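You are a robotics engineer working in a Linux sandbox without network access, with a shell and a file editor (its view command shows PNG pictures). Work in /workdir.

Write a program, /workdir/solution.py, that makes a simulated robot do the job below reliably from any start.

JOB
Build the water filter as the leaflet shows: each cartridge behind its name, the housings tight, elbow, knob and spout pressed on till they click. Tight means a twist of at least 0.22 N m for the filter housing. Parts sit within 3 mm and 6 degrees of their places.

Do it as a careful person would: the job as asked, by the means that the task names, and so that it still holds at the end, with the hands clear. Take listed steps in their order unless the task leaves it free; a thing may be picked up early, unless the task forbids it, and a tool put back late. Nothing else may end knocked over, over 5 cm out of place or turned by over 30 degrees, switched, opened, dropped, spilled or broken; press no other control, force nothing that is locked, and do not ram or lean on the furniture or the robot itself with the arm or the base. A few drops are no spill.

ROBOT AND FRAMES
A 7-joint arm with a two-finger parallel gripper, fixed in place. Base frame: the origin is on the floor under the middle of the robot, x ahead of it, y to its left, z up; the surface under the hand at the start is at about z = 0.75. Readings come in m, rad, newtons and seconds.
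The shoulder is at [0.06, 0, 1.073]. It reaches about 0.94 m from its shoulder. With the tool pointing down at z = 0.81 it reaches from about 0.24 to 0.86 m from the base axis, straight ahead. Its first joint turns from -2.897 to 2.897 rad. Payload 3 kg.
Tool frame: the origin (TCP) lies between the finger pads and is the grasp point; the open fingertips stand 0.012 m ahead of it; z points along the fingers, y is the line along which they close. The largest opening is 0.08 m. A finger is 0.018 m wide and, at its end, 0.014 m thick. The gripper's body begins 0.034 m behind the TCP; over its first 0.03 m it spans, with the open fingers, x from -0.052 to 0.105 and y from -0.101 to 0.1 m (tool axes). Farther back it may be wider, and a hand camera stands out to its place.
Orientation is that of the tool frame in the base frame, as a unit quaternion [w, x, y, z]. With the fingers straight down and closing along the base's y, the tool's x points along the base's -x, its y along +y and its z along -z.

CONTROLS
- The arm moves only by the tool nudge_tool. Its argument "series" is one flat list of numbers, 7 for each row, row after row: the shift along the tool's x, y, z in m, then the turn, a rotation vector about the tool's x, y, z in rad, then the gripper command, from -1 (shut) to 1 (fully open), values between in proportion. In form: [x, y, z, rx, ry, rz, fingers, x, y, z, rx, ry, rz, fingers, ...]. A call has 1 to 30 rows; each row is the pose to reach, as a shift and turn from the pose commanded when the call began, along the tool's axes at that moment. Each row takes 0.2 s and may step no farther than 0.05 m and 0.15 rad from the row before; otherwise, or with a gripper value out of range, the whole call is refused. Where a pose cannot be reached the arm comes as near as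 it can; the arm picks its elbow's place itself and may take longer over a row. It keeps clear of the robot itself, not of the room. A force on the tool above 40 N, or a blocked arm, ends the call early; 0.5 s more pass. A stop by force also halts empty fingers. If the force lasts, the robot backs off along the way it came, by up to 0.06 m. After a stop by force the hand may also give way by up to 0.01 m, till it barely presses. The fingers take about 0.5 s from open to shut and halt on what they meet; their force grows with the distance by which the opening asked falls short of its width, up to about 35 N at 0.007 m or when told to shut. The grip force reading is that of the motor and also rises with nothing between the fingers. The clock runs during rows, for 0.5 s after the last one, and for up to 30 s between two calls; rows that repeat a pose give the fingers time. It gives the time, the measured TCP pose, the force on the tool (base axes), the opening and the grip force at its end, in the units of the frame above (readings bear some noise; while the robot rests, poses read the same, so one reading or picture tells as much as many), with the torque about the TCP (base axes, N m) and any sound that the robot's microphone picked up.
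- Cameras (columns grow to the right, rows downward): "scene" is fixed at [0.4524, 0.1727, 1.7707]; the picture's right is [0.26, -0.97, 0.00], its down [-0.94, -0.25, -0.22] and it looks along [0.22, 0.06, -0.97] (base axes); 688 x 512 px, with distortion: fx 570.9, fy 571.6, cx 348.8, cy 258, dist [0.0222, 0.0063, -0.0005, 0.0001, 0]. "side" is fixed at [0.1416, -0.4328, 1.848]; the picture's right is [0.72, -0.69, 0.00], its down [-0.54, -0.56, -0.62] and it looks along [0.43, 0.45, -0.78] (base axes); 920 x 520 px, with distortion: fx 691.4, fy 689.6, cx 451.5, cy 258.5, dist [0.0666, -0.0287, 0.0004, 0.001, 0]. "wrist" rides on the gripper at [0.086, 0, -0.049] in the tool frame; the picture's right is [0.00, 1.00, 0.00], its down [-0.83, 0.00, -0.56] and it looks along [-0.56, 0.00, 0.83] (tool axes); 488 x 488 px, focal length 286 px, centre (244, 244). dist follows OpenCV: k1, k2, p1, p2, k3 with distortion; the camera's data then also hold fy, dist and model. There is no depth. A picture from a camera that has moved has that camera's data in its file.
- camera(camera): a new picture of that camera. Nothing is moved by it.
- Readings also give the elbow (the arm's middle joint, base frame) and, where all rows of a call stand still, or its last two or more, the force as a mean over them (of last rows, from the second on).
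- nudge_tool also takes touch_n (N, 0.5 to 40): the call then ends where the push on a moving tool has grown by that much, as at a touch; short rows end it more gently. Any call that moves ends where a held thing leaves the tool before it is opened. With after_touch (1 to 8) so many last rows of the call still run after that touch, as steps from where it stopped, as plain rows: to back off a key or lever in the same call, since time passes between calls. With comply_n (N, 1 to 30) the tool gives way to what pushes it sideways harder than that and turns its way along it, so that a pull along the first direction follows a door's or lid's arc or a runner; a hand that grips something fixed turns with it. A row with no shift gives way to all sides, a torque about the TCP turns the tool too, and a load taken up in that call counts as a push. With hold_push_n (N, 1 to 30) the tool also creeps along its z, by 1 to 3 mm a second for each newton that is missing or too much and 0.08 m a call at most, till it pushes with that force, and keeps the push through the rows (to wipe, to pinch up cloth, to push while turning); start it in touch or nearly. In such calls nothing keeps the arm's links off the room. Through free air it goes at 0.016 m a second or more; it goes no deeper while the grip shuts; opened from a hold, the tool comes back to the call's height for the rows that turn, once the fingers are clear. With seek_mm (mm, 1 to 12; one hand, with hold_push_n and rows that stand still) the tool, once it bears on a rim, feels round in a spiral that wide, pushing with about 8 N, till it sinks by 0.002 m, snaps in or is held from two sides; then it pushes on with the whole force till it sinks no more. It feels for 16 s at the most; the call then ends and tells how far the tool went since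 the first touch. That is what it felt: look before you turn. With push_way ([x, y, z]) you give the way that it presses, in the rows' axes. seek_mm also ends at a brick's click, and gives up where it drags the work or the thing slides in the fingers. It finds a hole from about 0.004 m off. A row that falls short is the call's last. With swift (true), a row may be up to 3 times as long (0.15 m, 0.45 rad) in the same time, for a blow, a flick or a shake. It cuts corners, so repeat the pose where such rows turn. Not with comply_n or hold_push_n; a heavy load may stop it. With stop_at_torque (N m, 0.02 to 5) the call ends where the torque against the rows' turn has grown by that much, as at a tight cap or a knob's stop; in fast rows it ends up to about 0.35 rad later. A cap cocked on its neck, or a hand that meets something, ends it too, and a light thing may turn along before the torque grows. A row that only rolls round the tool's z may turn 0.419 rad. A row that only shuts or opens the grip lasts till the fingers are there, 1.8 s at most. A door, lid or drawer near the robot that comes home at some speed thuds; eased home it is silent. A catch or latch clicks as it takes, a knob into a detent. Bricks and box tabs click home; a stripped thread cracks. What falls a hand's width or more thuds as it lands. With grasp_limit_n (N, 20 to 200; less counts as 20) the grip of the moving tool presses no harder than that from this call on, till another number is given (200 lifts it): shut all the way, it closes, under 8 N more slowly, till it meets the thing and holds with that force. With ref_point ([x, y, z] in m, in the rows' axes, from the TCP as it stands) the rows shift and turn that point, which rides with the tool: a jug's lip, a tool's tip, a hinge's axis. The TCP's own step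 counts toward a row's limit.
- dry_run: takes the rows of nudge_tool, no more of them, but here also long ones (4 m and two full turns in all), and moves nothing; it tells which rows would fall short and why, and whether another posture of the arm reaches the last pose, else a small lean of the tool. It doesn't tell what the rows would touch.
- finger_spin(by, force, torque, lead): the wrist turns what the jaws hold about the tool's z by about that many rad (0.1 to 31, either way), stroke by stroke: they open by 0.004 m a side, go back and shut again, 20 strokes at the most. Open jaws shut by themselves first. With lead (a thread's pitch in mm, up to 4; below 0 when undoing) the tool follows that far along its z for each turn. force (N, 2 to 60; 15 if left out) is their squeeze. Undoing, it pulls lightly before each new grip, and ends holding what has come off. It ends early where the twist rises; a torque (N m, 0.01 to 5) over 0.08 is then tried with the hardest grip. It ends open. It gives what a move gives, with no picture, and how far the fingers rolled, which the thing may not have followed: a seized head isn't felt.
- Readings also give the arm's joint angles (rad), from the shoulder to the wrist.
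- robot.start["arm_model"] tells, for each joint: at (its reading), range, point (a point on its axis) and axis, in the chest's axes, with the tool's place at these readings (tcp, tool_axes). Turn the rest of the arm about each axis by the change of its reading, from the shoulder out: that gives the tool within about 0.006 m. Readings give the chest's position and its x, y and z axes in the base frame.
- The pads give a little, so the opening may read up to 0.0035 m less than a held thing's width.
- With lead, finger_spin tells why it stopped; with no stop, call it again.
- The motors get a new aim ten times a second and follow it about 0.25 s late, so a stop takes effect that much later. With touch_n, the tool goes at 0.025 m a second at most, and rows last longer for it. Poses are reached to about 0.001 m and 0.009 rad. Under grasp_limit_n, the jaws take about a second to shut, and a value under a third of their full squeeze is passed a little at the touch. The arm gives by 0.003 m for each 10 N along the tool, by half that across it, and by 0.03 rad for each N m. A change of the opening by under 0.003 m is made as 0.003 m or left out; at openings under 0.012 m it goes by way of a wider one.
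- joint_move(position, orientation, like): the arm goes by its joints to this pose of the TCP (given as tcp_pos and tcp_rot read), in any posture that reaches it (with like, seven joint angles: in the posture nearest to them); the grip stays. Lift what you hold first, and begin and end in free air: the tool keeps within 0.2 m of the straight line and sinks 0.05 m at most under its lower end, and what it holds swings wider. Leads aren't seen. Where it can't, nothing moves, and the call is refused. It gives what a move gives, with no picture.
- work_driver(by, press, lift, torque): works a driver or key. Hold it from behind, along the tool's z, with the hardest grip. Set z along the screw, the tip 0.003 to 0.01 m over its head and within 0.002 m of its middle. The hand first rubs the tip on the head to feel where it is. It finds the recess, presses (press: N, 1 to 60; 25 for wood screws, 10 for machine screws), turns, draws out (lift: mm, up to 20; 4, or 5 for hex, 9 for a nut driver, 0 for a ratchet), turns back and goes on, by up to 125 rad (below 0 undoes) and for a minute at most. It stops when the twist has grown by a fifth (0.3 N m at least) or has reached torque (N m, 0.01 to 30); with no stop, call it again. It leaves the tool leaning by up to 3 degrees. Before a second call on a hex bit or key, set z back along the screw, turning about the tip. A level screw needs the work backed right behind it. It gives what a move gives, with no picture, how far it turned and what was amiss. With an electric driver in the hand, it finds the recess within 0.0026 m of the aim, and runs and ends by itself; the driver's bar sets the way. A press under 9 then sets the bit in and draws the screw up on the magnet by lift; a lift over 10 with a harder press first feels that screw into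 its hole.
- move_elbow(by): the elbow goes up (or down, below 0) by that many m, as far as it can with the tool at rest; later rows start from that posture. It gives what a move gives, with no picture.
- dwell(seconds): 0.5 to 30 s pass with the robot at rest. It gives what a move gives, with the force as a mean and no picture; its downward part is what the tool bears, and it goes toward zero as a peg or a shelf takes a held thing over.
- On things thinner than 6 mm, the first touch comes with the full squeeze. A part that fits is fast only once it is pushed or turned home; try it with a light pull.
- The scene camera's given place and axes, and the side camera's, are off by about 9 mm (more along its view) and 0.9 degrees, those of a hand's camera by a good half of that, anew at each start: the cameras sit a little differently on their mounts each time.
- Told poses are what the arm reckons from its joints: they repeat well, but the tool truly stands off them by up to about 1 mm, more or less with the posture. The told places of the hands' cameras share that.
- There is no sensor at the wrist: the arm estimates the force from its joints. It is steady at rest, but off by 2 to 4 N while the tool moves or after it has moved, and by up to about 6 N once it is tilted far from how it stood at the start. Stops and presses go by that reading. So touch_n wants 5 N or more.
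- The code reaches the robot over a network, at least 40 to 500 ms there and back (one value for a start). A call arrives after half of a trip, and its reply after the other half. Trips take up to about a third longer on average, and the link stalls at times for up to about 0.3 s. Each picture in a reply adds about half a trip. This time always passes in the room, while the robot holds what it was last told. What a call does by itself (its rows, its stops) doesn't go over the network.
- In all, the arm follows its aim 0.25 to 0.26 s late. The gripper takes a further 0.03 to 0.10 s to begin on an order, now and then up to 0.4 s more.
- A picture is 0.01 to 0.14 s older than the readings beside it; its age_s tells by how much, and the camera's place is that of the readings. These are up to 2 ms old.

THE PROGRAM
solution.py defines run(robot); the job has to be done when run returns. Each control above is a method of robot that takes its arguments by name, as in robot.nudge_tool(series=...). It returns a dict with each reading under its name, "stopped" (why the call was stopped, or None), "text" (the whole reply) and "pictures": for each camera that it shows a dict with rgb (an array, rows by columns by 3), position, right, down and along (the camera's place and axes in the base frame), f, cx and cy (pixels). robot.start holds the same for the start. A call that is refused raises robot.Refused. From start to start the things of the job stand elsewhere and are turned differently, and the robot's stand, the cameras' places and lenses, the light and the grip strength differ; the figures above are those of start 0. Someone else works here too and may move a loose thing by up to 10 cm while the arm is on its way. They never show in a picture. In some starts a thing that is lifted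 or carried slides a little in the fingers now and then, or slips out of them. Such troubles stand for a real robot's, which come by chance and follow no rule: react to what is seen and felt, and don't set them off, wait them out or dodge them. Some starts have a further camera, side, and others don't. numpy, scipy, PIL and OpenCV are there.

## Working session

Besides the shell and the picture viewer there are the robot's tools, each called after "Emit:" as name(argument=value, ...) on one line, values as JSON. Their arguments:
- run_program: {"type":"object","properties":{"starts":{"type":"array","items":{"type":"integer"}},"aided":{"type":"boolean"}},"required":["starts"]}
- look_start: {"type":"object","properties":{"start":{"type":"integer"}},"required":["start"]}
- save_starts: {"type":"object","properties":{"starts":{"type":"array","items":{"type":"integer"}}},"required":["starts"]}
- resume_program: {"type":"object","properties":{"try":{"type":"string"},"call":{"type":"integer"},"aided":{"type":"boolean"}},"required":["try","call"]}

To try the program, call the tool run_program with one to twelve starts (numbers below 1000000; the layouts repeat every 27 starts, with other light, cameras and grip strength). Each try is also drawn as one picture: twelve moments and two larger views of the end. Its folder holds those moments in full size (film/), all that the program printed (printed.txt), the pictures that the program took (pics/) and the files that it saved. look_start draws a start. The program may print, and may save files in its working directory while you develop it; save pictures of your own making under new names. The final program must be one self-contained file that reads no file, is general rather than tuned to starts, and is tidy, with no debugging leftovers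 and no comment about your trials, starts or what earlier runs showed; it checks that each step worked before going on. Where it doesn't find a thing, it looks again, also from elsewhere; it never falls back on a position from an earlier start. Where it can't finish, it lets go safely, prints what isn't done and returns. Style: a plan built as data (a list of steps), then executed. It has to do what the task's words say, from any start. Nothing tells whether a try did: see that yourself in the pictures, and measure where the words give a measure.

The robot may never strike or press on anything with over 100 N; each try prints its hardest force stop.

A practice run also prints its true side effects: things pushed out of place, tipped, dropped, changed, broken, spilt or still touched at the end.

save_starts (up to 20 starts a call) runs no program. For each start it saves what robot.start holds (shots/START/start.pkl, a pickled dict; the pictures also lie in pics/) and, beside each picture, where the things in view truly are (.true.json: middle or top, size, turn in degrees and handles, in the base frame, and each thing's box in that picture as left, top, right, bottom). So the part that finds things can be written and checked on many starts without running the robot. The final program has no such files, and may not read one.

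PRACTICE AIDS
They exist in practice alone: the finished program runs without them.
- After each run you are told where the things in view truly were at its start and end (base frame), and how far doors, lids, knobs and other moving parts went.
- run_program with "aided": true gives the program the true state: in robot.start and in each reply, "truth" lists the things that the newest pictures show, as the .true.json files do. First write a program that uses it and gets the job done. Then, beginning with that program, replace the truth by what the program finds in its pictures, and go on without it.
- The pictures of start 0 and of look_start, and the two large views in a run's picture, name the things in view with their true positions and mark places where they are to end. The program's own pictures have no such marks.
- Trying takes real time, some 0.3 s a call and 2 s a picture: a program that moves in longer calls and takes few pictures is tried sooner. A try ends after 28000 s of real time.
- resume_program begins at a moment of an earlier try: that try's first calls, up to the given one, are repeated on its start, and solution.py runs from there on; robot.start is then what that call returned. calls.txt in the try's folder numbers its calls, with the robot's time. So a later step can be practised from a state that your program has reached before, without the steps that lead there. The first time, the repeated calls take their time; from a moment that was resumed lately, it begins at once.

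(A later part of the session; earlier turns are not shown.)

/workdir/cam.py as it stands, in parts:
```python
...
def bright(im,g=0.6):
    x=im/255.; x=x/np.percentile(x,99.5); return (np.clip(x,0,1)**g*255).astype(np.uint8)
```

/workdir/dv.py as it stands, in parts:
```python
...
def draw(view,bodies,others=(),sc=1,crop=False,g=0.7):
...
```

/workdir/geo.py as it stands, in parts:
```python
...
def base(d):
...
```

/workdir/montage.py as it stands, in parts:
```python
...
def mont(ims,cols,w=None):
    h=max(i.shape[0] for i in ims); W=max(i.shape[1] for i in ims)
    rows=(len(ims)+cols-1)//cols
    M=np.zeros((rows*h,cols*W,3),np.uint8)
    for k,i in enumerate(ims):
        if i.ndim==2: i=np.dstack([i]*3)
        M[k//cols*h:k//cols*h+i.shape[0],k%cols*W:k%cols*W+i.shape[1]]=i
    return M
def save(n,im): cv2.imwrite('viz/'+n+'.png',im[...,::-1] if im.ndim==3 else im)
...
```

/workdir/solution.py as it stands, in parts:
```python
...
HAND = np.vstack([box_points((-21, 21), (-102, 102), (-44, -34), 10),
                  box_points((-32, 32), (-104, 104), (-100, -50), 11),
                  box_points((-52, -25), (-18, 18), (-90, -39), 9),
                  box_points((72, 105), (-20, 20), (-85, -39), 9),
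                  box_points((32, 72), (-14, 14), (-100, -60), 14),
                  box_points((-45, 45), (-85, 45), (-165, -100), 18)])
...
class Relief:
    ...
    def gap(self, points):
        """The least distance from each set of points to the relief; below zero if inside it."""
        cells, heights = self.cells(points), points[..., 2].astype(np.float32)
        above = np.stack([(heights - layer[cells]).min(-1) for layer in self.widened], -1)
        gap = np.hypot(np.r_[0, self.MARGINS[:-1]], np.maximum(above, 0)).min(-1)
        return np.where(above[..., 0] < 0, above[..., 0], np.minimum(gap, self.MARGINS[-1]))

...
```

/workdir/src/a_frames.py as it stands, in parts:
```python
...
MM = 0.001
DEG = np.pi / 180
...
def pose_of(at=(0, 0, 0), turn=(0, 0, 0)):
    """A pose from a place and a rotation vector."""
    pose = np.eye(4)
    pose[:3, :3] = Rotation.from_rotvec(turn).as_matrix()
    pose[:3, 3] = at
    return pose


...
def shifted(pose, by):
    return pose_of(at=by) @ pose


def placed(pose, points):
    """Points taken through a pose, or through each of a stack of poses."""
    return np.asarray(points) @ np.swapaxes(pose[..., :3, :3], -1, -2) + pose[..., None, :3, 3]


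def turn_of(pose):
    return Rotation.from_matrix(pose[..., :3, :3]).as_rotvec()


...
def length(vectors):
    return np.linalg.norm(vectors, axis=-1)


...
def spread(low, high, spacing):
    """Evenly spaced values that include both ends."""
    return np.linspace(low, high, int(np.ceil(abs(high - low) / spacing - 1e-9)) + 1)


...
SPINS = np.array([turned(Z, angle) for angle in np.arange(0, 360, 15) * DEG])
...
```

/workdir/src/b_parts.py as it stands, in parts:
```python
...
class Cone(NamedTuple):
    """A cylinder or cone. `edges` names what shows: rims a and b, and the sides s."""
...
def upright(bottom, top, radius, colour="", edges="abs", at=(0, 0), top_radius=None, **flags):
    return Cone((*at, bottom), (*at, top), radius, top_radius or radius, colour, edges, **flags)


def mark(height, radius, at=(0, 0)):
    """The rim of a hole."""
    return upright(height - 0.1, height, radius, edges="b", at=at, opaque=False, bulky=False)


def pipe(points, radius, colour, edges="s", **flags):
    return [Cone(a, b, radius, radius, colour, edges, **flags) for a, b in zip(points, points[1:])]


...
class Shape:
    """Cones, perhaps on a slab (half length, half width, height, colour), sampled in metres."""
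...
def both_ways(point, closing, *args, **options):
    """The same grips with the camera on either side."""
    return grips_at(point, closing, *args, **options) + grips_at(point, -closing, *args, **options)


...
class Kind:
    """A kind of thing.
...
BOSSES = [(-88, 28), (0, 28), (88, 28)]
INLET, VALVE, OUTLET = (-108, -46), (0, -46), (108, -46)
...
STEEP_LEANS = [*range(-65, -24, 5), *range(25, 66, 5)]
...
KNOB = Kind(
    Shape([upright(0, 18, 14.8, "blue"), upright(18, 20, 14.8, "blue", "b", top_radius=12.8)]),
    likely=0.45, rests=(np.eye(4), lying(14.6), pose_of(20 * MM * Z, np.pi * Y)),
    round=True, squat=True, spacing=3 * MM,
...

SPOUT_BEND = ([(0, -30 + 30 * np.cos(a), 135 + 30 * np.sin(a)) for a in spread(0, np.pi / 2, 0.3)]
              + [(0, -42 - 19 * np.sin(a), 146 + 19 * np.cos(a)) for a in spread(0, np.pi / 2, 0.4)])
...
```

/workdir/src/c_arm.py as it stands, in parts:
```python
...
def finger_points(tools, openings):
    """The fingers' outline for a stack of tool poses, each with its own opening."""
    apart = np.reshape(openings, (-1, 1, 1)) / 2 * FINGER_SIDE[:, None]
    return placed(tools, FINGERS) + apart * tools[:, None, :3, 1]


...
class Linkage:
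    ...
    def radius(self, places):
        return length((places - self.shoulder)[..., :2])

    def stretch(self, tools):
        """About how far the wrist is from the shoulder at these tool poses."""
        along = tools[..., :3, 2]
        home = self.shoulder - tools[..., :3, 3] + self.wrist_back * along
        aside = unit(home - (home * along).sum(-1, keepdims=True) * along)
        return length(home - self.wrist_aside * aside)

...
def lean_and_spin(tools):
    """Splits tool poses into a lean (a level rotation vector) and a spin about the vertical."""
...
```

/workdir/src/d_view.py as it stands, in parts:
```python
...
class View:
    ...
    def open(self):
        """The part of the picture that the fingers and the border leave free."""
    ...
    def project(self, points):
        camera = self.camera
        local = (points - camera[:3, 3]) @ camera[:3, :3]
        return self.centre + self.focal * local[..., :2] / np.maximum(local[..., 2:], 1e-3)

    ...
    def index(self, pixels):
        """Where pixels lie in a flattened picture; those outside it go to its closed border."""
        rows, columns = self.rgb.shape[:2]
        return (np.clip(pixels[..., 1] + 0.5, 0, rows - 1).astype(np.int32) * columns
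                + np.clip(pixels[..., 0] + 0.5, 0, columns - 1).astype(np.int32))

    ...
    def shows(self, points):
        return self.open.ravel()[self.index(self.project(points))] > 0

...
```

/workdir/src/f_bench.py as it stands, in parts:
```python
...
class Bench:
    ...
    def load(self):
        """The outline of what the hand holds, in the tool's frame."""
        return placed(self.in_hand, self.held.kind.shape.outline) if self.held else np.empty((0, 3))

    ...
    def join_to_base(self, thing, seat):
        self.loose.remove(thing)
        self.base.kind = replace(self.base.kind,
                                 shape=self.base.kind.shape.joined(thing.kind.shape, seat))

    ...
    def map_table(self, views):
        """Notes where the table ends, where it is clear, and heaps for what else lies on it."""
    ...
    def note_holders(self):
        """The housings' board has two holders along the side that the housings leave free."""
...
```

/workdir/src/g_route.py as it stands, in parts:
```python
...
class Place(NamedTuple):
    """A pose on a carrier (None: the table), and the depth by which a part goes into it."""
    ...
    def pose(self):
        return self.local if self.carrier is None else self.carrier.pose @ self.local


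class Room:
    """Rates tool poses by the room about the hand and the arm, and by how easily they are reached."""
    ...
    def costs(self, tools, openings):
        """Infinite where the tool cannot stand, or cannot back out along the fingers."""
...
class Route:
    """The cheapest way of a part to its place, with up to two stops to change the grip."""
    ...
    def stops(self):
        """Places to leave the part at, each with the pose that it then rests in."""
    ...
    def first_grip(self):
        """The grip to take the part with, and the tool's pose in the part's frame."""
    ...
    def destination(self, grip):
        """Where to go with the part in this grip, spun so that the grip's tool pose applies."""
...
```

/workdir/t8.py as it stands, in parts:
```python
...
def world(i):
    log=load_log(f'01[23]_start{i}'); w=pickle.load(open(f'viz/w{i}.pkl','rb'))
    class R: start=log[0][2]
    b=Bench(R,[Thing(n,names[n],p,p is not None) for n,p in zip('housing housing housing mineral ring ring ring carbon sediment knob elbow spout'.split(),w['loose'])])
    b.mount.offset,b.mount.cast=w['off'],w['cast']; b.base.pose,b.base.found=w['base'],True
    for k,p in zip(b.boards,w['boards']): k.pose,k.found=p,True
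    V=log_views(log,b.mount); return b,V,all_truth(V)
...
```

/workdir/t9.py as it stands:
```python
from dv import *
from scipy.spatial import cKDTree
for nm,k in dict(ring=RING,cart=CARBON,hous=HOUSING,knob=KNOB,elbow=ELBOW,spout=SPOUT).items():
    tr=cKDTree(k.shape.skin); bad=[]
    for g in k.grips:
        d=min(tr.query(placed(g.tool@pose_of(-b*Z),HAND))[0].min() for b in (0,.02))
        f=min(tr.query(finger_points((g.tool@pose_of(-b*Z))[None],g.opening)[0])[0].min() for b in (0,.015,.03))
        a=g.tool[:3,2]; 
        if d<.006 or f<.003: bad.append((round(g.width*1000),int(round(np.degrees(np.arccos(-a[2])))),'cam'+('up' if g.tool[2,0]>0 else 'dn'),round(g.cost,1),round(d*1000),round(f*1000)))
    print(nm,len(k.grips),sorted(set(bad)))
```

View /workdir/viz/leaf.png

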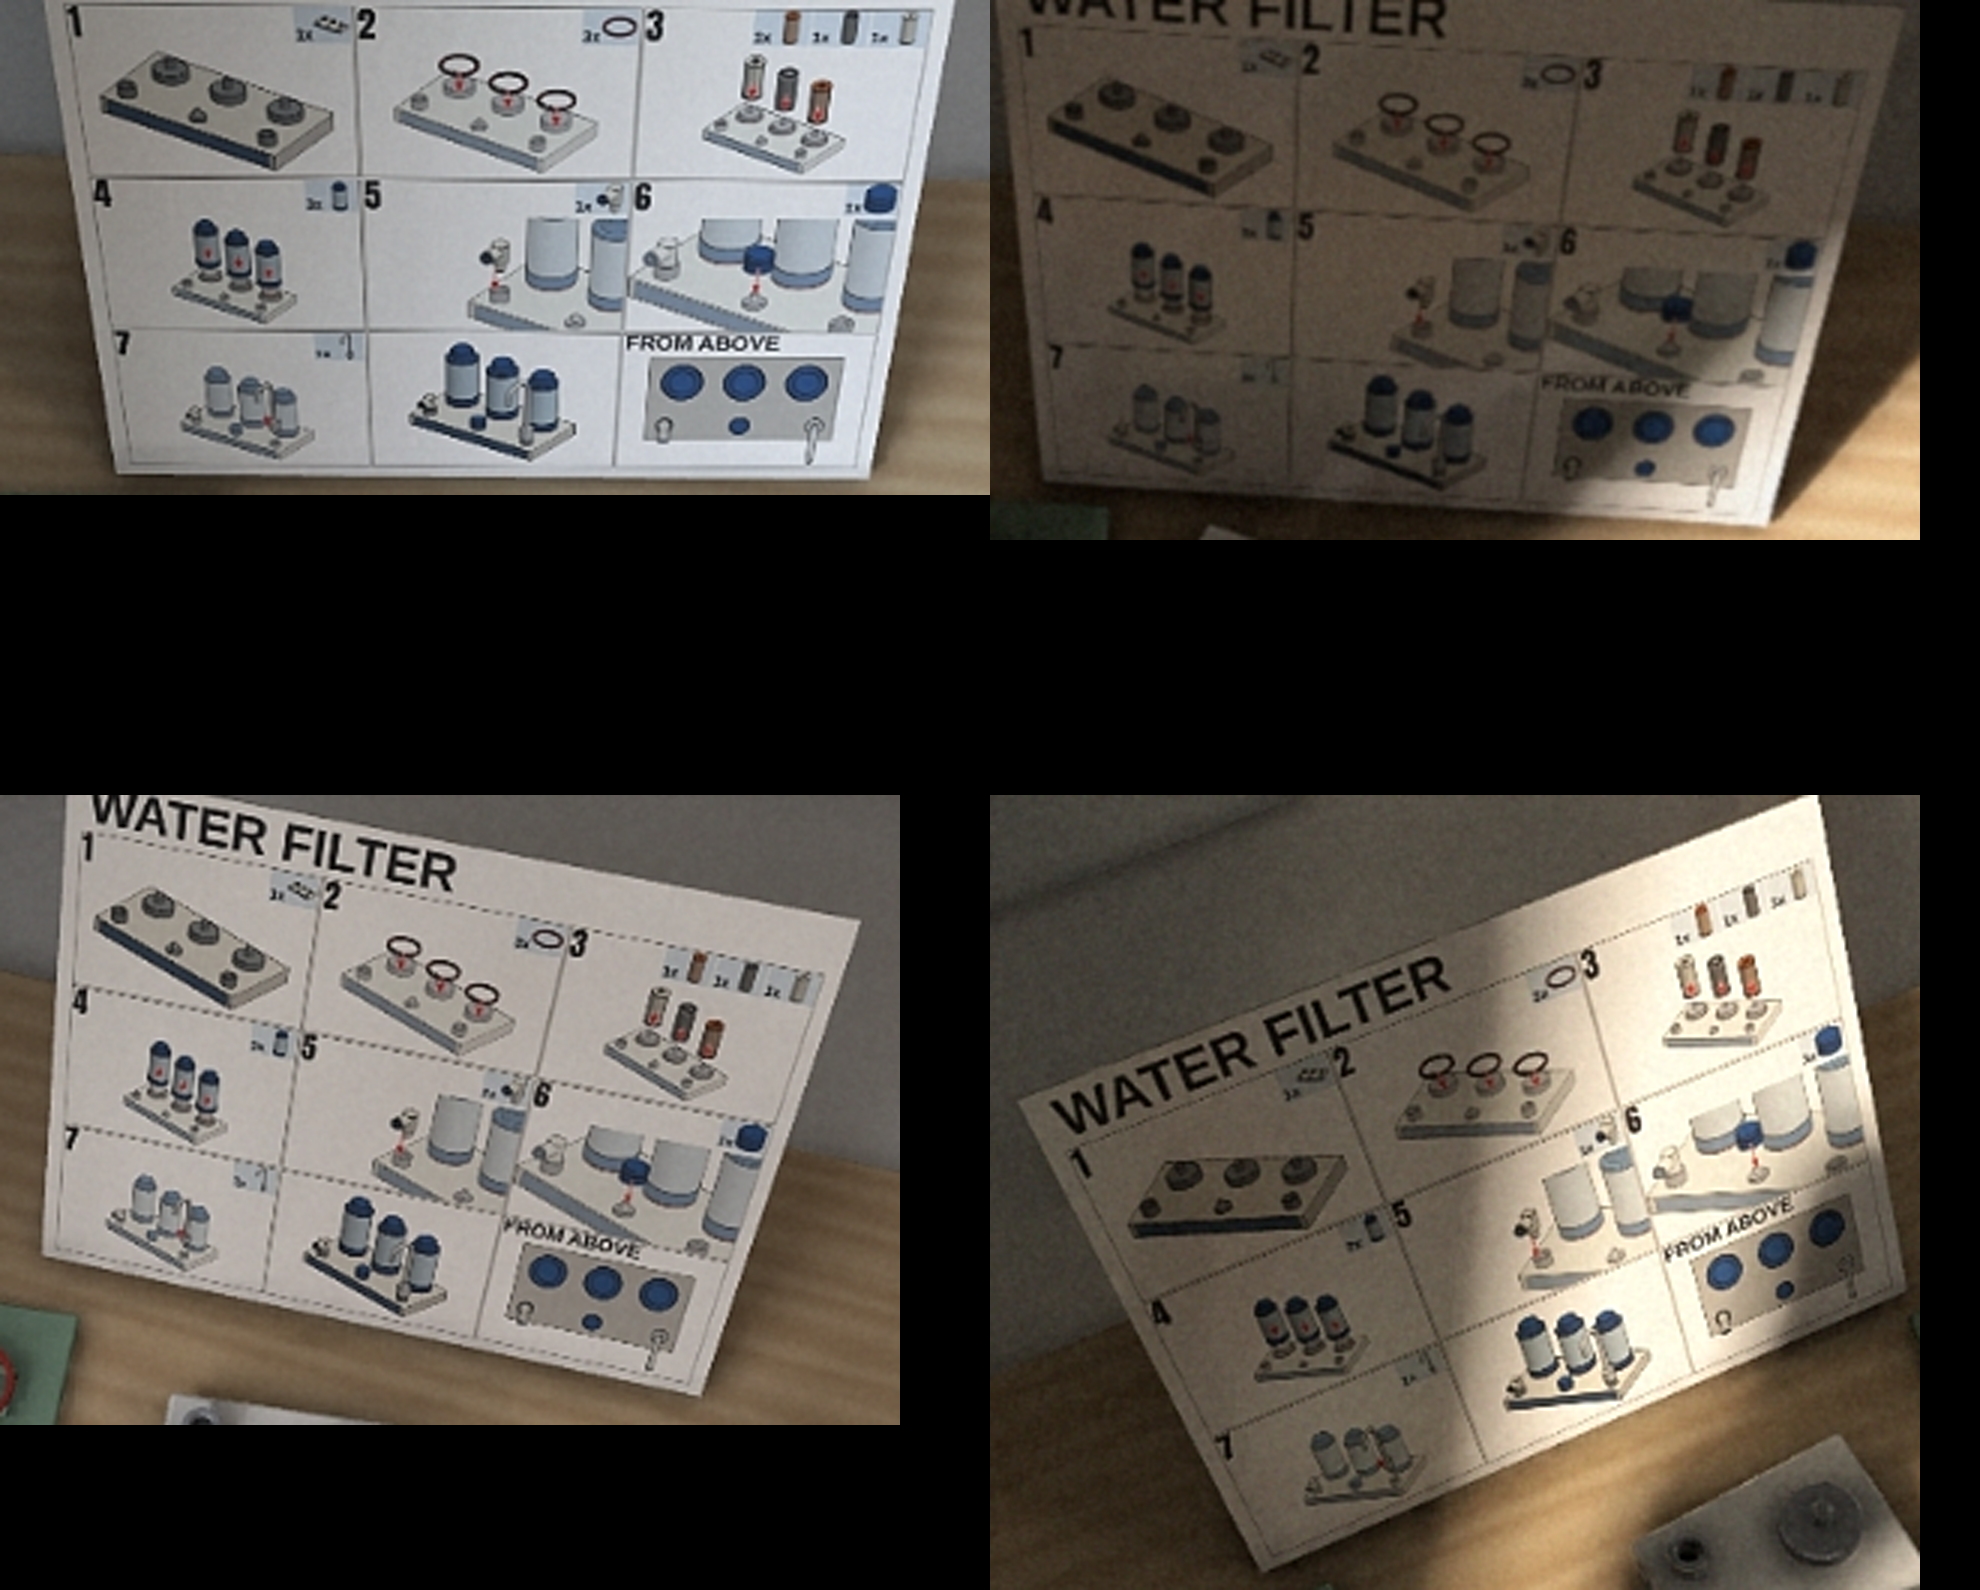

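```bash
cd /workdir && python - <<'E'
s=open('src/b_parts.py').read()
a=s.index('SPOUT_BEND = ')
s=s[:a]+'''SPOUT_RISE = [(0, -30 + 30 * np.cos(a), 135 + 30 * np.sin(a)) for a in spread(0, np.pi / 2, 0.3)]
SPOUT_FALL = [(0, -42 - 19 * np.sin(a), 146 + 19 * np.cos(a)) for a in spread(0, np.pi / 2, 0.4)]
SPOUT = Kind(
    Shape([upright(0, 1.8, 4.3, "", "a", top_radius=6), upright(1.8, 14, 6, "chrome", "s"),
           upright(14, 40, 13, "grey"), upright(40, 135, 5, "chrome", "s"),
           *pipe(SPOUT_RISE[:-1], 5, "chrome"), *pipe(SPOUT_RISE[-2:] + SPOUT_FALL[:2], 5, "grey"),
           *pipe(SPOUT_FALL[1:], 5, "chrome"),
           Cone(SPOUT_FALL[-1], (0, -61, 127), 5, 5, "chrome", "bs")]),
    rests=(pose_of(2 * MM * Z, 2.8 * DEG * X),
           *(pose_of(height * MM * Z, side * slope * DEG * Y)
             for height, slope in ((15.4, 93.6), (13, 90)) for side in (1, -1))),
    grips=both_ways((0, -2, 144), X, 10, (0,), clearance=9)
    + both_ways((0, 0, 118), Y, 10, [lean for lean in STEEP_LEANS if abs(lean) >= 40],
                cost=2.0, clearance=7, backs=(5, 7, 9, 11)),
    likely=0.33, play=(3 * MM, 3 * DEG), stemmed=True)
'''
open('src/b_parts.py','w').write(s)
E
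python t9.py
cat > t10.py <<'E'
from t8 import *
SEATS=[('ring',(*BOSSES[k],45),0) for k in range(3)]+[(n,(*BOSSES[k],42),16) for k,n in enumerate(('sediment','carbon','mineral'))]+[('housing',(*BOSSES[k],38),94) for k in range(3)]+[('elbow',(*INLET,30),14),('knob',(*VALVE,33.3),12),('spout',(*OUTLET,30),14)]
def desc(tool): 
    l,s=lean_and_spin(tool); return f'lean{np.degrees(length(l)):.0f}'
for i in map(int,sys.argv[1:]):
    b,V,T=world(i); b.note_holders(); b.map_table(V); out=[]
    L=b.arm.linkage
    print(i,'base r',L.radius(placed(b.base.pose,np.array([(*a,0) for a in (*BOSSES,INLET,OUTLET)])*MM)).round(2),'yaw',np.degrees(turn_of(b.base.pose)[2]).round())
    for n,at,depth in SEATS:
        th=next(t for t in b.loose if t.name==n); seat=pose_of(np.array(at)*MM); t0=time.time(); txt=n[:4]
        try:
          for leg in range(4):
            r=Route(b,th,Place(b.base,seat,depth*MM)); g,tool=r.first_grip(); d=r.destination(g)
            txt+=f' [w{g.width*1000:.0f} {desc(th.pose@tool)} {r.total[1]:.0f}->{desc(d.pose@g.tool)} '+('goal %.0f]'%r.total[2] if d.carrier is b.base else 'holder]' if d.carrier else 'table]')
            if d.carrier is b.base: break
            th.pose=next(rs for p,rs in r.stops() if any(np.allclose(p.local@s,d.local) for s in SPINS))
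        except Mishap as e: txt+=' FAIL '+str(e)
        out.append(txt+f' {time.time()-t0:.0f}s'); b.join_to_base(th,seat if n!='ring' else shifted(seat,-.017*Z))
    print('   '+'\n   '.join(' '.join(out[a:c]) for a,c in ((0,3),(3,6),(6,9),(9,10),(10,11),(11,12))),flush=True)
E
export OMP_NUM_THREADS=1; (python t10.py 0 2 4 5 7 > o1.txt 2>&1 & python t10.py 10 13 14 20 25 > o2.txt 2>&1; wait); cat o1.txt o2.txt
```

```text
ring 16 []
cart 26 []
hous 23 [(40, 20, 'camdn', 0.0, 26, 2), (40, 20, 'camup', 0.0, 26, 2), (57, 30, 'camdn', 2.5, 5, 10), (57, 30, 'camup', 2.5, 5, 10), (57, 40, 'camdn', 2.5, 6, 10), (57, 40, 'camup', 2.5, 6, 10), (57, 50, 'camdn', 2.5, 6, 10), (57, 50, 'camup', 2.5, 6, 10)]
knob 93 []
elbow 196 [(19, 50, 'camdn', 0.0, 6, 8), (19, 50, 'camup', 0.0, 6, 8), (19, 60, 'camdn', 0.0, 6, 8), (19, 60, 'camup', 0.0, 6, 8)]
spout 98 [(10, 40, 'camdn', 2.6, 4, 7), (10, 40, 'camdn', 2.8, 5, 7), (10, 40, 'camup', 2.6, 4, 7), (10, 40, 'camup', 2.8, 5, 7)]
0 base r [0.57 0.63 0.7  0.5  0.68] yaw -17.0
   ring [w4 lean1 0->lean0 goal 0] 0s ring [w4 lean1 0->lean0 goal 0] 0s ring [w4 lean11 2->lean12 goal 2] 0s
   sedi [w40 lean30 6->lean30 goal 1] 0s carb [w40 lean0 0->lean0 goal 0] 1s mine [w40 lean20 0->lean20 goal 0] 0s
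   hous [w40 lean0 0->lean0 goal 0] 1s hous [w40 lean0 0->lean0 goal 0] 1s hous [w40 lean0 0->lean0 goal 0] 0s
   elbo FAIL there is no way to take the elbow to its place 0s
   knob [w29 lean40 2->lean20 table] [w29 lean50 4->lean40 goal 2] 4s
   spou [w10 lean3 0->lean0 goal 0] 0s
2 base r [0.53 0.61 0.7  0.51 0.73] yaw 16.0
   ring [w4 lean1 0->lean0 goal 0] 0s ring [w4 lean2 0->lean0 goal 0] 0s ring [w4 lean11 3->lean12 goal 2] 0s
   sedi [w40 lean29 6->lean30 goal 1] 0s carb [w40 lean0 0->lean0 goal 0] 0s mine [w40 lean19 0->lean20 goal 0] 0s
   hous [w40 lean0 0->lean0 goal 0] 1s hous [w40 lean0 0->lean0 goal 0] 1s hous [w40 lean10 0->lean10 goal 0] 0s
   elbo FAIL there is no way to take the elbow to its place 0s
   knob [w29 lean40 2->lean20 table] [w29 lean50 4->lean40 goal 2] 4s
   spou [w10 lean3 2->lean0 goal 0] 0s
4 base r [0.56 0.6  0.64 0.48 0.6 ] yaw -44.0
Traceback (most recent call last):
  File "/workdir/t10.py", line 13, in <module>
    r=Route(b,th,Place(b.base,seat,depth*MM)); g,tool=r.first_grip(); d=r.destination(g)
                                                      ~~~~~~~~~~~~^^
  File "<string>", line 1539, in first_grip
  File "<string>", line 1469, in rate
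ValueError: matmul: Input operand 1 has a mismatch in its core dimension 0, with gufunc signature (n?,k),(k,m?)->(n?,m?) (size 4 is different from 1)
10 base r [0.64 0.55 0.46 0.67 0.45] yaw 176.0
   ring [w4 lean1 0->lean0 goal 0] 0s ring [w4 lean1 0->lean0 goal 0] 0s ring [w4 lean2 0->lean0 goal 0] 0s
   sedi [w40 lean20 0->lean20 goal 0] 0s carb [w40 lean0 0->lean0 goal 0] 1s mine [w40 lean0 0->lean0 goal 0] 1s
   hous [w40 lean0 0->lean0 goal 0] 0s hous [w40 lean0 0->lean0 goal 0] 1s hous [w40 lean0 0->lean0 goal 0] 0s
   elbo [w40 lean29 3->lean60 holder] [w19 lean50 1->lean50 goal 2] 3s
   knob [w29 lean40 2->lean23 table] [w29 lean30 5->lean60 goal 5] 4s
   spou [w10 lean3 0->lean0 goal 0] 0s
13 base r [0.76 0.67 0.58 0.79 0.57] yaw -177.0
   ring [w4 lean0 0->lean0 goal 0] 0s ring [w4 lean2 0->lean0 goal 0] 0s ring [w4 lean10 2->lean12 goal 2] 0s
   sedi [w40 lean40 8->lean40 goal 1] 0s carb [w40 lean0 0->lean0 goal 0] 1s mine [w40 lean20 0->lean20 goal 0] 0s
   hous [w40 lean10 0->lean10 goal 0] 0s hous [w40 lean0 0->lean0 goal 0] 1s hous [w40 lean10 0->lean10 goal 0] 0s
   elbo FAIL there is no way to take the elbow to its place 4s
   knob [w29 lean40 2->lean20 table] [w29 lean30 6->lean60 goal 7] 8s
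   spou FAIL there is no way to take the spout to its place 0s
14 base r [0.71 0.62 0.53 0.74 0.53] yaw 141.0
   ring [w4 lean1 0->lean0 goal 0] 0s ring [w4 lean2 0->lean0 goal 0] 0s ring [w4 lean7 0->lean8 goal 1] 0s
   sedi [w40 lean20 3->lean20 goal 1] 0s carb [w40 lean0 0->lean0 goal 0] 1s mine [w40 lean10 0->lean10 goal 0] 1s
   hous [w40 lean0 0->lean0 goal 0] 1s hous [w40 lean0 0->lean0 goal 0] 1s hous [w40 lean0 0->lean0 goal 0] 1s
   elbo FAIL there is no way to take the elbow to its place 4s
   knob [w29 lean40 1->lean20 table] [w29 lean30 6->lean60 goal 7] 8s
   spou FAIL there is no way to take the spout to its place 0s
20 base r [0.73 0.64 0.55 0.75 0.53] yaw -171.0
   ring [w4 lean0 0->lean0 goal 0] 0s ring [w4 lean1 0->lean0 goal 0] 0s ring [w4 lean7 0->lean8 goal 1] 0s
   sedi [w40 lean30 1->lean30 goal 1] 0s carb [w40 lean0 0->lean0 goal 0] 0s mine [w40 lean0 0->lean0 goal 0] 0s
   hous [w40 lean0 0->lean0 goal 0] 0s hous [w40 lean0 0->lean0 goal 0] 0s hous [w40 lean0 0->lean0 goal 0] 1s
   elbo FAIL there is no way to take the elbow to its place 0s
   knob [w29 lean40 2->lean23 table] [w29 lean30 7->lean60 goal 7] 7s
   spou [w10 lean3 0->lean0 goal 0] 0s
25 base r [0.72 0.63 0.54 0.74 0.52] yaw 179.0
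   ring [w4 lean2 0->lean0 goal 0] 0s ring [w4 lean1 0->lean0 goal 0] 0s ring [w4 lean3 0->lean4 goal 1] 0s
   sedi [w40 lean20 1->lean20 goal 0] 0s carb [w40 lean0 0->lean0 goal 0] 0s mine [w40 lean0 0->lean0 goal 0] 1s
   hous [w40 lean0 0->lean0 goal 0] 1s hous [w40 lean0 0->lean0 goal 0] 0s hous [w40 lean10 0->lean10 goal 0] 0s
   elbo [w19 lean20 0->lean20 goal 5] 0s
   knob [w29 lean40 2->lean23 table] [w29 lean30 5->lean60 goal 7] 7s
   spou [w10 lean28 7->lean65 holder] [w10 lean0 0->lean0 goal 0] 2s
```

```bash
cd /workdir && cat > t11.py <<'E'
from t8 import *
import json
for i in range(27):
    T={}
    for c in ('scene','side','wrist'):
        f=f'shots/{i}/pics/000_{c}.true.json'
        if os.path.exists(f):
            for t in json.load(open(f))['things']: T[t['name'],tuple(t['centre'])]=t
    print(i,' | '.join(f"{t['name'].split()[-1][:5]} {t['centre'][0]:.2f},{t['centre'][1]:.2f} y{t['yaw']:.0f} t{t['tilt']} z{t['foot_top_z'][0]:.3f}" for n in ('base','elbow','knob','spout') for t in T.values() if n in t['name']), [ (t['name'],t['tilt']) for t in T.values() if t['tilt']>2 and not any(n in t['name'] for n in('elbow','knob','spout'))])
for i in (0,2,4,5,7,10,13,14,20,25):
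    w=pickle.load(open(f'viz/w{i}.pkl','rb')); print(i,[None if p is None else (p[2,2].round(2),p[2,3].round(4)) for p in w['loose'][9:]])
E
python t11.py
```

```text
0 base 0.64,0.20 y-17 t0 z0.750 | elbow 0.53,-0.15 y-119 t90 z0.756 | knob 0.63,-0.14 y-79 t0 z0.758 | spout 0.74,-0.15 y-92 t3 z0.757 []
1 base 0.64,0.10 y-32 t0 z0.750 | elbow 0.55,-0.23 y-89 t0 z0.760 | knob 0.65,-0.22 y91 t0 z0.758 | spout 0.74,-0.22 y-89 t3 z0.757 []Traceback (most recent call last):
  File "/workdir/t11.py", line 9, in <module>
    print(i,' | '.join(f"{t['name'].split()[-1][:5]} {t['centre'][0]:.2f},{t['centre'][1]:.2f} y{t['yaw']:.0f} t{t['tilt']} z{t['foot_top_z'][0]:.3f}" for n in ('base','elbow','knob','spout') for t in T.values() if n in t['name']), [ (t['name'],t['tilt']) for t in T.values() if t['tilt']>2 and not any(n in t['name'] for n in('elbow','knob','spout'))])
                                                                                                                                                                                                                                                                                       ~^^^^^^^^
KeyError: 'tilt'
```

```bash
cd /workdir && sed -i "s/for t in json.load(open(f))\['things'\]: T\[t\['name'\],tuple(t\['centre'\])\]=t/for t in json.load(open(f))['things']:\n                if 'tilt' in t: T[t['name'],tuple(t['centre'])]=t/" t11.py && python t11.py
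```

```text
0 base 0.64,0.20 y-17 t0 z0.750 | elbow 0.53,-0.15 y-119 t90 z0.756 | knob 0.63,-0.14 y-79 t0 z0.758 | spout 0.74,-0.15 y-92 t3 z0.757 []
1 base 0.64,0.10 y-32 t0 z0.750 | elbow 0.55,-0.23 y-89 t0 z0.760 | knob 0.65,-0.22 y91 t0 z0.758 | spout 0.74,-0.22 y-89 t3 z0.757 []
2 base 0.66,0.14 y15 t0 z0.750 | elbow 0.59,-0.18 y-140 t90 z0.756 | knob 0.70,-0.20 y87 t0 z0.758 | spout 0.80,-0.20 y-93 t3 z0.757 []
3 base 0.66,0.09 y157 t0 z0.750 | elbow 0.53,-0.22 y-163 t90 z0.756 | knob 0.63,-0.22 y-127 t0 z0.758 | spout 0.74,-0.23 y-88 t3 z0.757 []
4 base 0.62,0.14 y-44 t0 z0.750 | elbow 0.56,-0.23 y-43 t90 z0.756 | knob 0.66,-0.20 y-149 t0 z0.758 | spout 0.74,-0.20 y-87 t3 z0.757 []
5 base 0.47,0.53 y3 t0 z0.750 | elbow 0.65,0.20 y-40 t0 z0.760 | knob 0.71,0.28 y140 t0 z0.758 | spout 0.77,0.38 y-130 t94 z0.748 []
6 base 0.68,0.07 y-22 t0 z0.750 | elbow 0.55,-0.24 y-87 t0 z0.760 | knob 0.63,-0.23 y-63 t0 z0.758 | spout 0.74,-0.23 y-87 t3 z0.757 []
7 base 0.78,0.04 y79 t0 z0.750 | elbow 0.60,-0.30 y-89 t0 z0.760 | knob 0.70,-0.29 y91 t0 z0.758 | spout 0.80,-0.30 y-10 t94 z0.750 []
8 base 0.74,0.04 y-97 t0 z0.750 | elbow 0.60,-0.30 y-87 t0 z0.760 | knob 0.71,-0.30 y-167 t0 z0.758 | spout 0.80,-0.29 y-88 t3 z0.757 []
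9 base 0.72,0.15 y-106 t0 z0.750 | elbow 0.55,-0.19 y-91 t0 z0.760 | knob 0.66,-0.21 y26 t0 z0.758 | spout 0.74,-0.20 y-91 t3 z0.757 []
10 base 0.61,-0.01 y176 t0 z0.750 | elbow 0.52,-0.29 y-68 t90 z0.756 | knob 0.66,-0.28 y89 t0 z0.758 | spout 0.75,-0.28 y-91 t3 z0.757 []
11 base 0.61,-0.02 y-162 t0 z0.750 | elbow 0.55,-0.32 y-95 t0 z0.760 | knob 0.64,-0.33 y85 t0 z0.758 | spout 0.74,-0.34 y-95 t3 z0.757 []
12 base 0.61,0.04 y93 t0 z0.750 | elbow 0.56,-0.29 y-90 t0 z0.760 | knob 0.66,-0.29 y90 t0 z0.758 | spout 0.80,-0.31 y-50 t90 z0.750 []
13 base 0.73,0.10 y-177 t0 z0.750 | elbow 0.59,-0.23 y-94 t0 z0.760 | knob 0.69,-0.24 y86 t0 z0.758 | spout 0.80,-0.23 y176 t94 z0.748 []
14 base 0.61,-0.30 y141 t0 z0.750 | elbow 0.28,-0.47 y174 t90 z0.756 | knob 0.36,-0.55 y52 t0 z0.758 | spout 0.45,-0.63 y-87 t90 z0.750 []
15 base 0.63,0.13 y-170 t0 z0.750 | elbow 0.56,-0.24 y-90 t0 z0.760 | knob 0.67,-0.25 y-97 t0 z0.758 | spout 0.75,-0.23 y-90 t3 z0.757 []
16 base 0.67,0.14 y1 t0 z0.750 | elbow 0.54,-0.25 y-89 t0 z0.760 | knob 0.64,-0.25 y91 t0 z0.758 | spout 0.79,-0.26 y-23 t90 z0.750 []
17 base 0.65,0.00 y-133 t0 z0.750 | elbow 0.55,-0.33 y-91 t0 z0.760 | knob 0.65,-0.33 y89 t0 z0.758 | spout 0.74,-0.33 y-92 t3 z0.757 []
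18 base 0.68,-0.01 y-8 t0 z0.750 | elbow 0.62,-0.33 y-116 t3 z0.759 | knob 0.71,-0.33 y-2 t0 z0.758 | spout 0.79,-0.33 y-90 t3 z0.757 []
19 base 0.50,0.55 y-44 t0 z0.750 | elbow 0.63,0.20 y-48 t0 z0.760 | knob 0.71,0.27 y8 t0 z0.758 | spout 0.77,0.33 y-48 t3 z0.757 []
20 base 0.69,0.10 y-171 t0 z0.750 | elbow 0.55,-0.26 y-92 t180 z0.750 | knob 0.66,-0.18 y89 t0 z0.758 | spout 0.75,-0.18 y-91 t3 z0.757 []
21 base 0.64,0.05 y-177 t0 z0.750 | elbow 0.55,-0.22 y-97 t0 z0.760 | knob 0.64,-0.23 y83 t0 z0.758 | spout 0.74,-0.24 y-97 t3 z0.757 []
22 base 0.63,0.05 y11 t0 z0.750 | elbow 0.56,-0.29 y-90 t0 z0.760 | knob 0.66,-0.29 y90 t0 z0.758 | spout 0.76,-0.29 y-117 t94 z0.750 []
23 base 0.68,0.04 y8 t0 z0.750 | elbow 0.56,-0.24 y-90 t0 z0.760 | knob 0.66,-0.24 y90 t0 z0.758 | spout 0.76,-0.24 y-90 t3 z0.757 []
24 base 0.67,0.05 y-160 t0 z0.750 | elbow 0.55,-0.28 y-95 t0 z0.760 | knob 0.66,-0.31 y-85 t0 z0.758 | spout 0.74,-0.30 y-95 t3 z0.757 []
25 base 0.69,0.00 y179 t0 z0.750 | elbow 0.61,-0.32 y-82 t0 z0.760 | knob 0.70,-0.30 y98 t0 z0.758 | spout 0.80,-0.29 y-99 t94 z0.750 []
26 base 0.70,0.13 y177 t0 z0.750 | elbow 0.60,-0.19 y-86 t0 z0.760 | knob 0.70,-0.18 y94 t0 z0.758 | spout 0.80,-0.17 y-86 t3 z0.757 []
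0 [(np.float64(-1.0), np.float64(0.7768)), (np.float64(0.04), np.float64(0.7663)), (np.float64(1.0), np.float64(0.7597))]
2 [(np.float64(-1.0), np.float64(0.7765)), (np.float64(0.03), np.float64(0.7671)), (np.float64(1.0), np.float64(0.7604))]
4 [(np.float64(-1.0), np.float64(0.7753)), (np.float64(-0.0), np.float64(0.7666)), None]
5 [(np.float64(-1.0), np.float64(0.7756)), (np.float64(1.0), np.float64(0.7587)), (np.float64(-0.04), np.float64(0.7711))]
7 [(np.float64(1.0), np.float64(0.7586)), (np.float64(1.0), np.float64(0.7614)), (np.float64(-0.05), np.float64(0.7736))]
10 [(np.float64(-1.0), np.float64(0.7777)), (np.float64(0.02), np.float64(0.7686)), (np.float64(1.0), np.float64(0.7621))]
13 [(np.float64(-1.0), np.float64(0.7771)), (np.float64(1.0), np.float64(0.7609)), (np.float64(-0.06), np.float64(0.7738))]
14 [(np.float64(-1.0), np.float64(0.7769)), (np.float64(0.02), np.float64(0.7672)), (np.float64(-0.04), np.float64(0.7629))]
20 [(np.float64(-1.0), np.float64(0.7752)), (np.float64(-1.0), np.float64(0.7892)), (np.float64(1.0), np.float64(0.7586))]
25 [(np.float64(-1.0), np.float64(0.7755)), (np.float64(1.0), np.float64(0.7588)), (np.float64(-0.05), np.float64(0.7715))]
```

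```bash
cd /workdir && cat > t12.py <<'E'
from t8 import *
ims=[]
for i in (0,2,10,13,25,20):
    b,V,T=world(i); t=[t for t in T if 'knob' in t['name']][0]; c=np.array(t['centre'])
    vs=sorted([v for v in V if v.shows(c[None])[0]],key=lambda v:length(v.eye-c))[:2]
    for v in vs:
        u=v.project(c[None])[0].astype(int); im=bright(v.rgb,.7)[max(u[1]-24,0):u[1]+24,max(u[0]-24,0):u[0]+24]
        ims.append(cv2.resize(im,None,fx=4,fy=4,interpolation=cv2.INTER_CUBIC))
save('m',mont(ims,6))
E
python t12.py
```

```text
(no output)
```

View /workdir/viz/m.png

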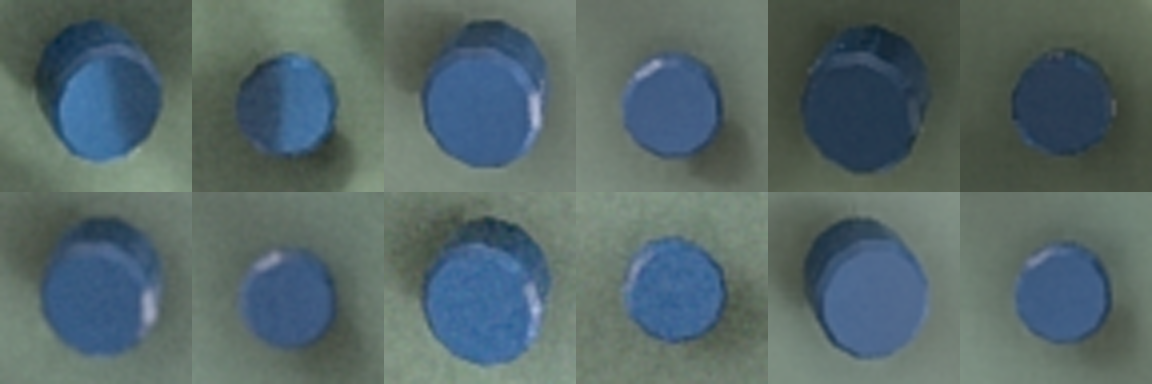

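```bash
cd /workdir && python - <<'E'
s=open('src/b_parts.py').read()
s=s.replace('''    Shape([upright(0, 18, 14.8, "blue"), upright(18, 20, 14.8, "blue", "b", top_radius=12.8)]),
''','''    Shape([upright(0, 18.5, 14.8, "blue"), upright(18.5, 20, 14.8, "blue", "", top_radius=13),
           mark(0, 4.2)]),
''')
open('src/b_parts.py','w').write(s)
E
cat > t13.py <<'E'
from t8 import *
ims=[]
for i,n in ((0,'elbow'),(2,'elbow'),(20,'elbow'),(14,'elbow'),(13,'spout'),(14,'spout'),(5,'spout'),(7,'spout')):
    b,V,T=world(i); b.loose=[t for t in b.loose if t.found]; b.note_holders(); b.map_table(V)
    th=next(t for t in b.loose if t.name==n); c=th.middle
    v=sorted([v for v in V if v.shows(c[None])[0]],key=lambda v:length(v.eye-c))[0]
    u=v.project(c[None])[0].astype(int); im=draw(v,[th.body,b.tray.body],sc=2)[max(2*u[1]-150,0):2*u[1]+150,max(2*u[0]-150,0):2*u[0]+150]; ims.append(im)
    b.loose=[t for t in b.loose if t.name in ('elbow','knob','spout')][('elbow','knob','spout').index(n):]
    room=Room(b,th); G=th.kind.grips; tools=np.array([th.pose@g.tool for g in G]); op=np.array([g.opening for g in G])
    tilts=np.degrees(np.arccos(-tools[:,2,2])); st=np.maximum(room.linkage.stretch(tools),room.linkage.stretch(tools@BACK_OUT))
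    a=(tilts<68)&(abs(tools[:,2,1])<.24); a2=a&(st<.712); f=room.firm.gap(finger_points(tools,op)); h=room.firm.gap(placed(tools,HAND))
    print(i,n,a.sum(),a2.sum(),'fing',np.sort(f[a2])[::-1][:3]*1000,'hand',(a2&(f>.0005)&(h>.003)).sum(),np.isfinite(room.costs(tools,op)).sum(),'st',st[a].min().round(3) if a.any() else None)
save('m',mont(ims,4))
E
python t13.py
```

```text
0 elbow 72 72 fing [-0.236 -0.236 -0.83 ] hand 0 0 st 0.338
2 elbow 72 66 fing [-1.675 -1.675 -2.261] hand 0 0 st 0.404
20 elbow 36 36 fing [-1.465 -1.465 -1.554] hand 0 0 st 0.455
14 elbow 72 72 fing [1.665 1.665 1.08 ] hand 6 5 st 0.364
13 spout 48 0 fing [] hand 0 0 st 0.849
14 spout 48 48 fing [-9.416 -9.416 -9.99 ] hand 0 0 st 0.57
5 spout 48 0 fing [] hand 0 0 st 0.819
7 spout 48 48 fing [4.745 4.745 4.138] hand 14 8 st 0.598
```

View /workdir/viz/m.png

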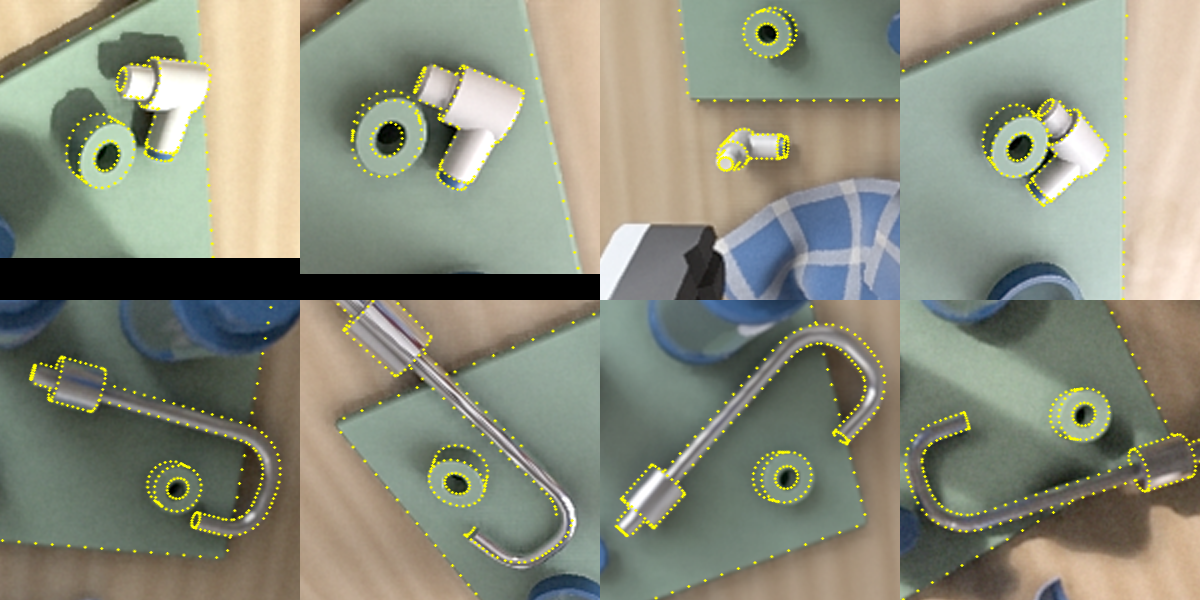

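```bash
cd /workdir && grep -rhoiE ".{60}(sound|thud|click|heard|microphone).{80}" runs/00[4-9]*/printed.txt | head -8; grep -rh -i "twist\|rolled" runs/00[4-9]*/printed.txt | cut -c1-700 | head -6; python - <<'E'
import pickle,glob
log=pickle.load(open('runs/013_start0/log.pkl','rb'))
n,k,r=[l for l in log if l[0]=='nudge_tool'][3]
print(list(r)); print(r['text'])
E
```

```text
spin t=102.0 p=[0.6564, 0.1193, 0.8944] F=[1.2, -0.4, -0.8] T=[-0.03, 0.08, 0.14] w=0.0 ff=30.1 the jaws are shut, and hold nothing ['mean force: [1.27, -0.49, -0.83]', 'fingers rolled: 0.0', 'strokes: 0', 'stopped: the jaws are shut, and hold nothing']
spin t=149.5 p=[0.5708, 0.0971, 0.9073] F=[0.5, -0.4, -0.5] T=[0.1, 0.04, 0.13] w=0.06 ff=0.1  ['mean force: [0.95, -0.17, -0.31]', 'stops so far: 1, the hardest at 40 N', 'fingers rolled: 17.279', 'strokes: 7']
spin t=174.9 p=[0.5715, 0.0981, 0.9078] F=[-0.3, 0.0, -0.5] T=[-0.06, -0.01, 0.08] w=0.0595 ff=0.1 the twist at the wrist rose to the torque asked for ['mean force: [-0.37, -0.09, -0.42]', 'stops so far: 1, the hardest at 40 N', 'fingers rolled: 1.518', 'strokes: 3', 'stopped: the twist at the wrist rose to the torque asked for']
spin t=188.4 p=[0.5719, 0.0984, 0.9079] F=[1.3, -0.5, 0.3] T=[0.01, 0.14, 0.1] w=0.0605 ff=0.1 the twist at the wrist rose to the torque asked for ['mean force: [1.36, -0.49, 0.3]', 'stops so far: 1, the hardest at 40 N', 'fingers rolled: 0.0', 'strokes: 2', 'stopped: the twist at the wrist rose to the torque asked for']
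['stopped', 'text', 'time', 'tcp_pos', 'tcp_rot', 'wrist_force', 'torque', 'gripper_width', 'finger_force', 'joint angles', 'elbow', "joints allow a turn about the tool's z of", 'chest position', 'chest axes', 'truth', 'pictures']
time: 13.2
tcp_pos: [0.6661, 0.1357, 1.0618]
tcp_rot: [-0.124, -0.11, 0.986, -0.012]
wrist_force: [-0.7, 0.8, 0.7]
torque: [-0.02, -0.2, 0.16]
gripper_width: 0.08
finger_force: 0.1
joint angles: [0.384, 0.4, -0.201, 1.513, 0.073, 1.487, -0.049]
elbow: [0.2491, 0.059, 1.3331]
joints allow a turn about the tool's z of: [2.269, -3.665]
chest position: [-0.0001, 0.0, 1.0729]
chest axes: [[1.0, 0.0, 0.0], [0.0, 1.0, 0.0], [0.0, 0.0, 1.0]]
```

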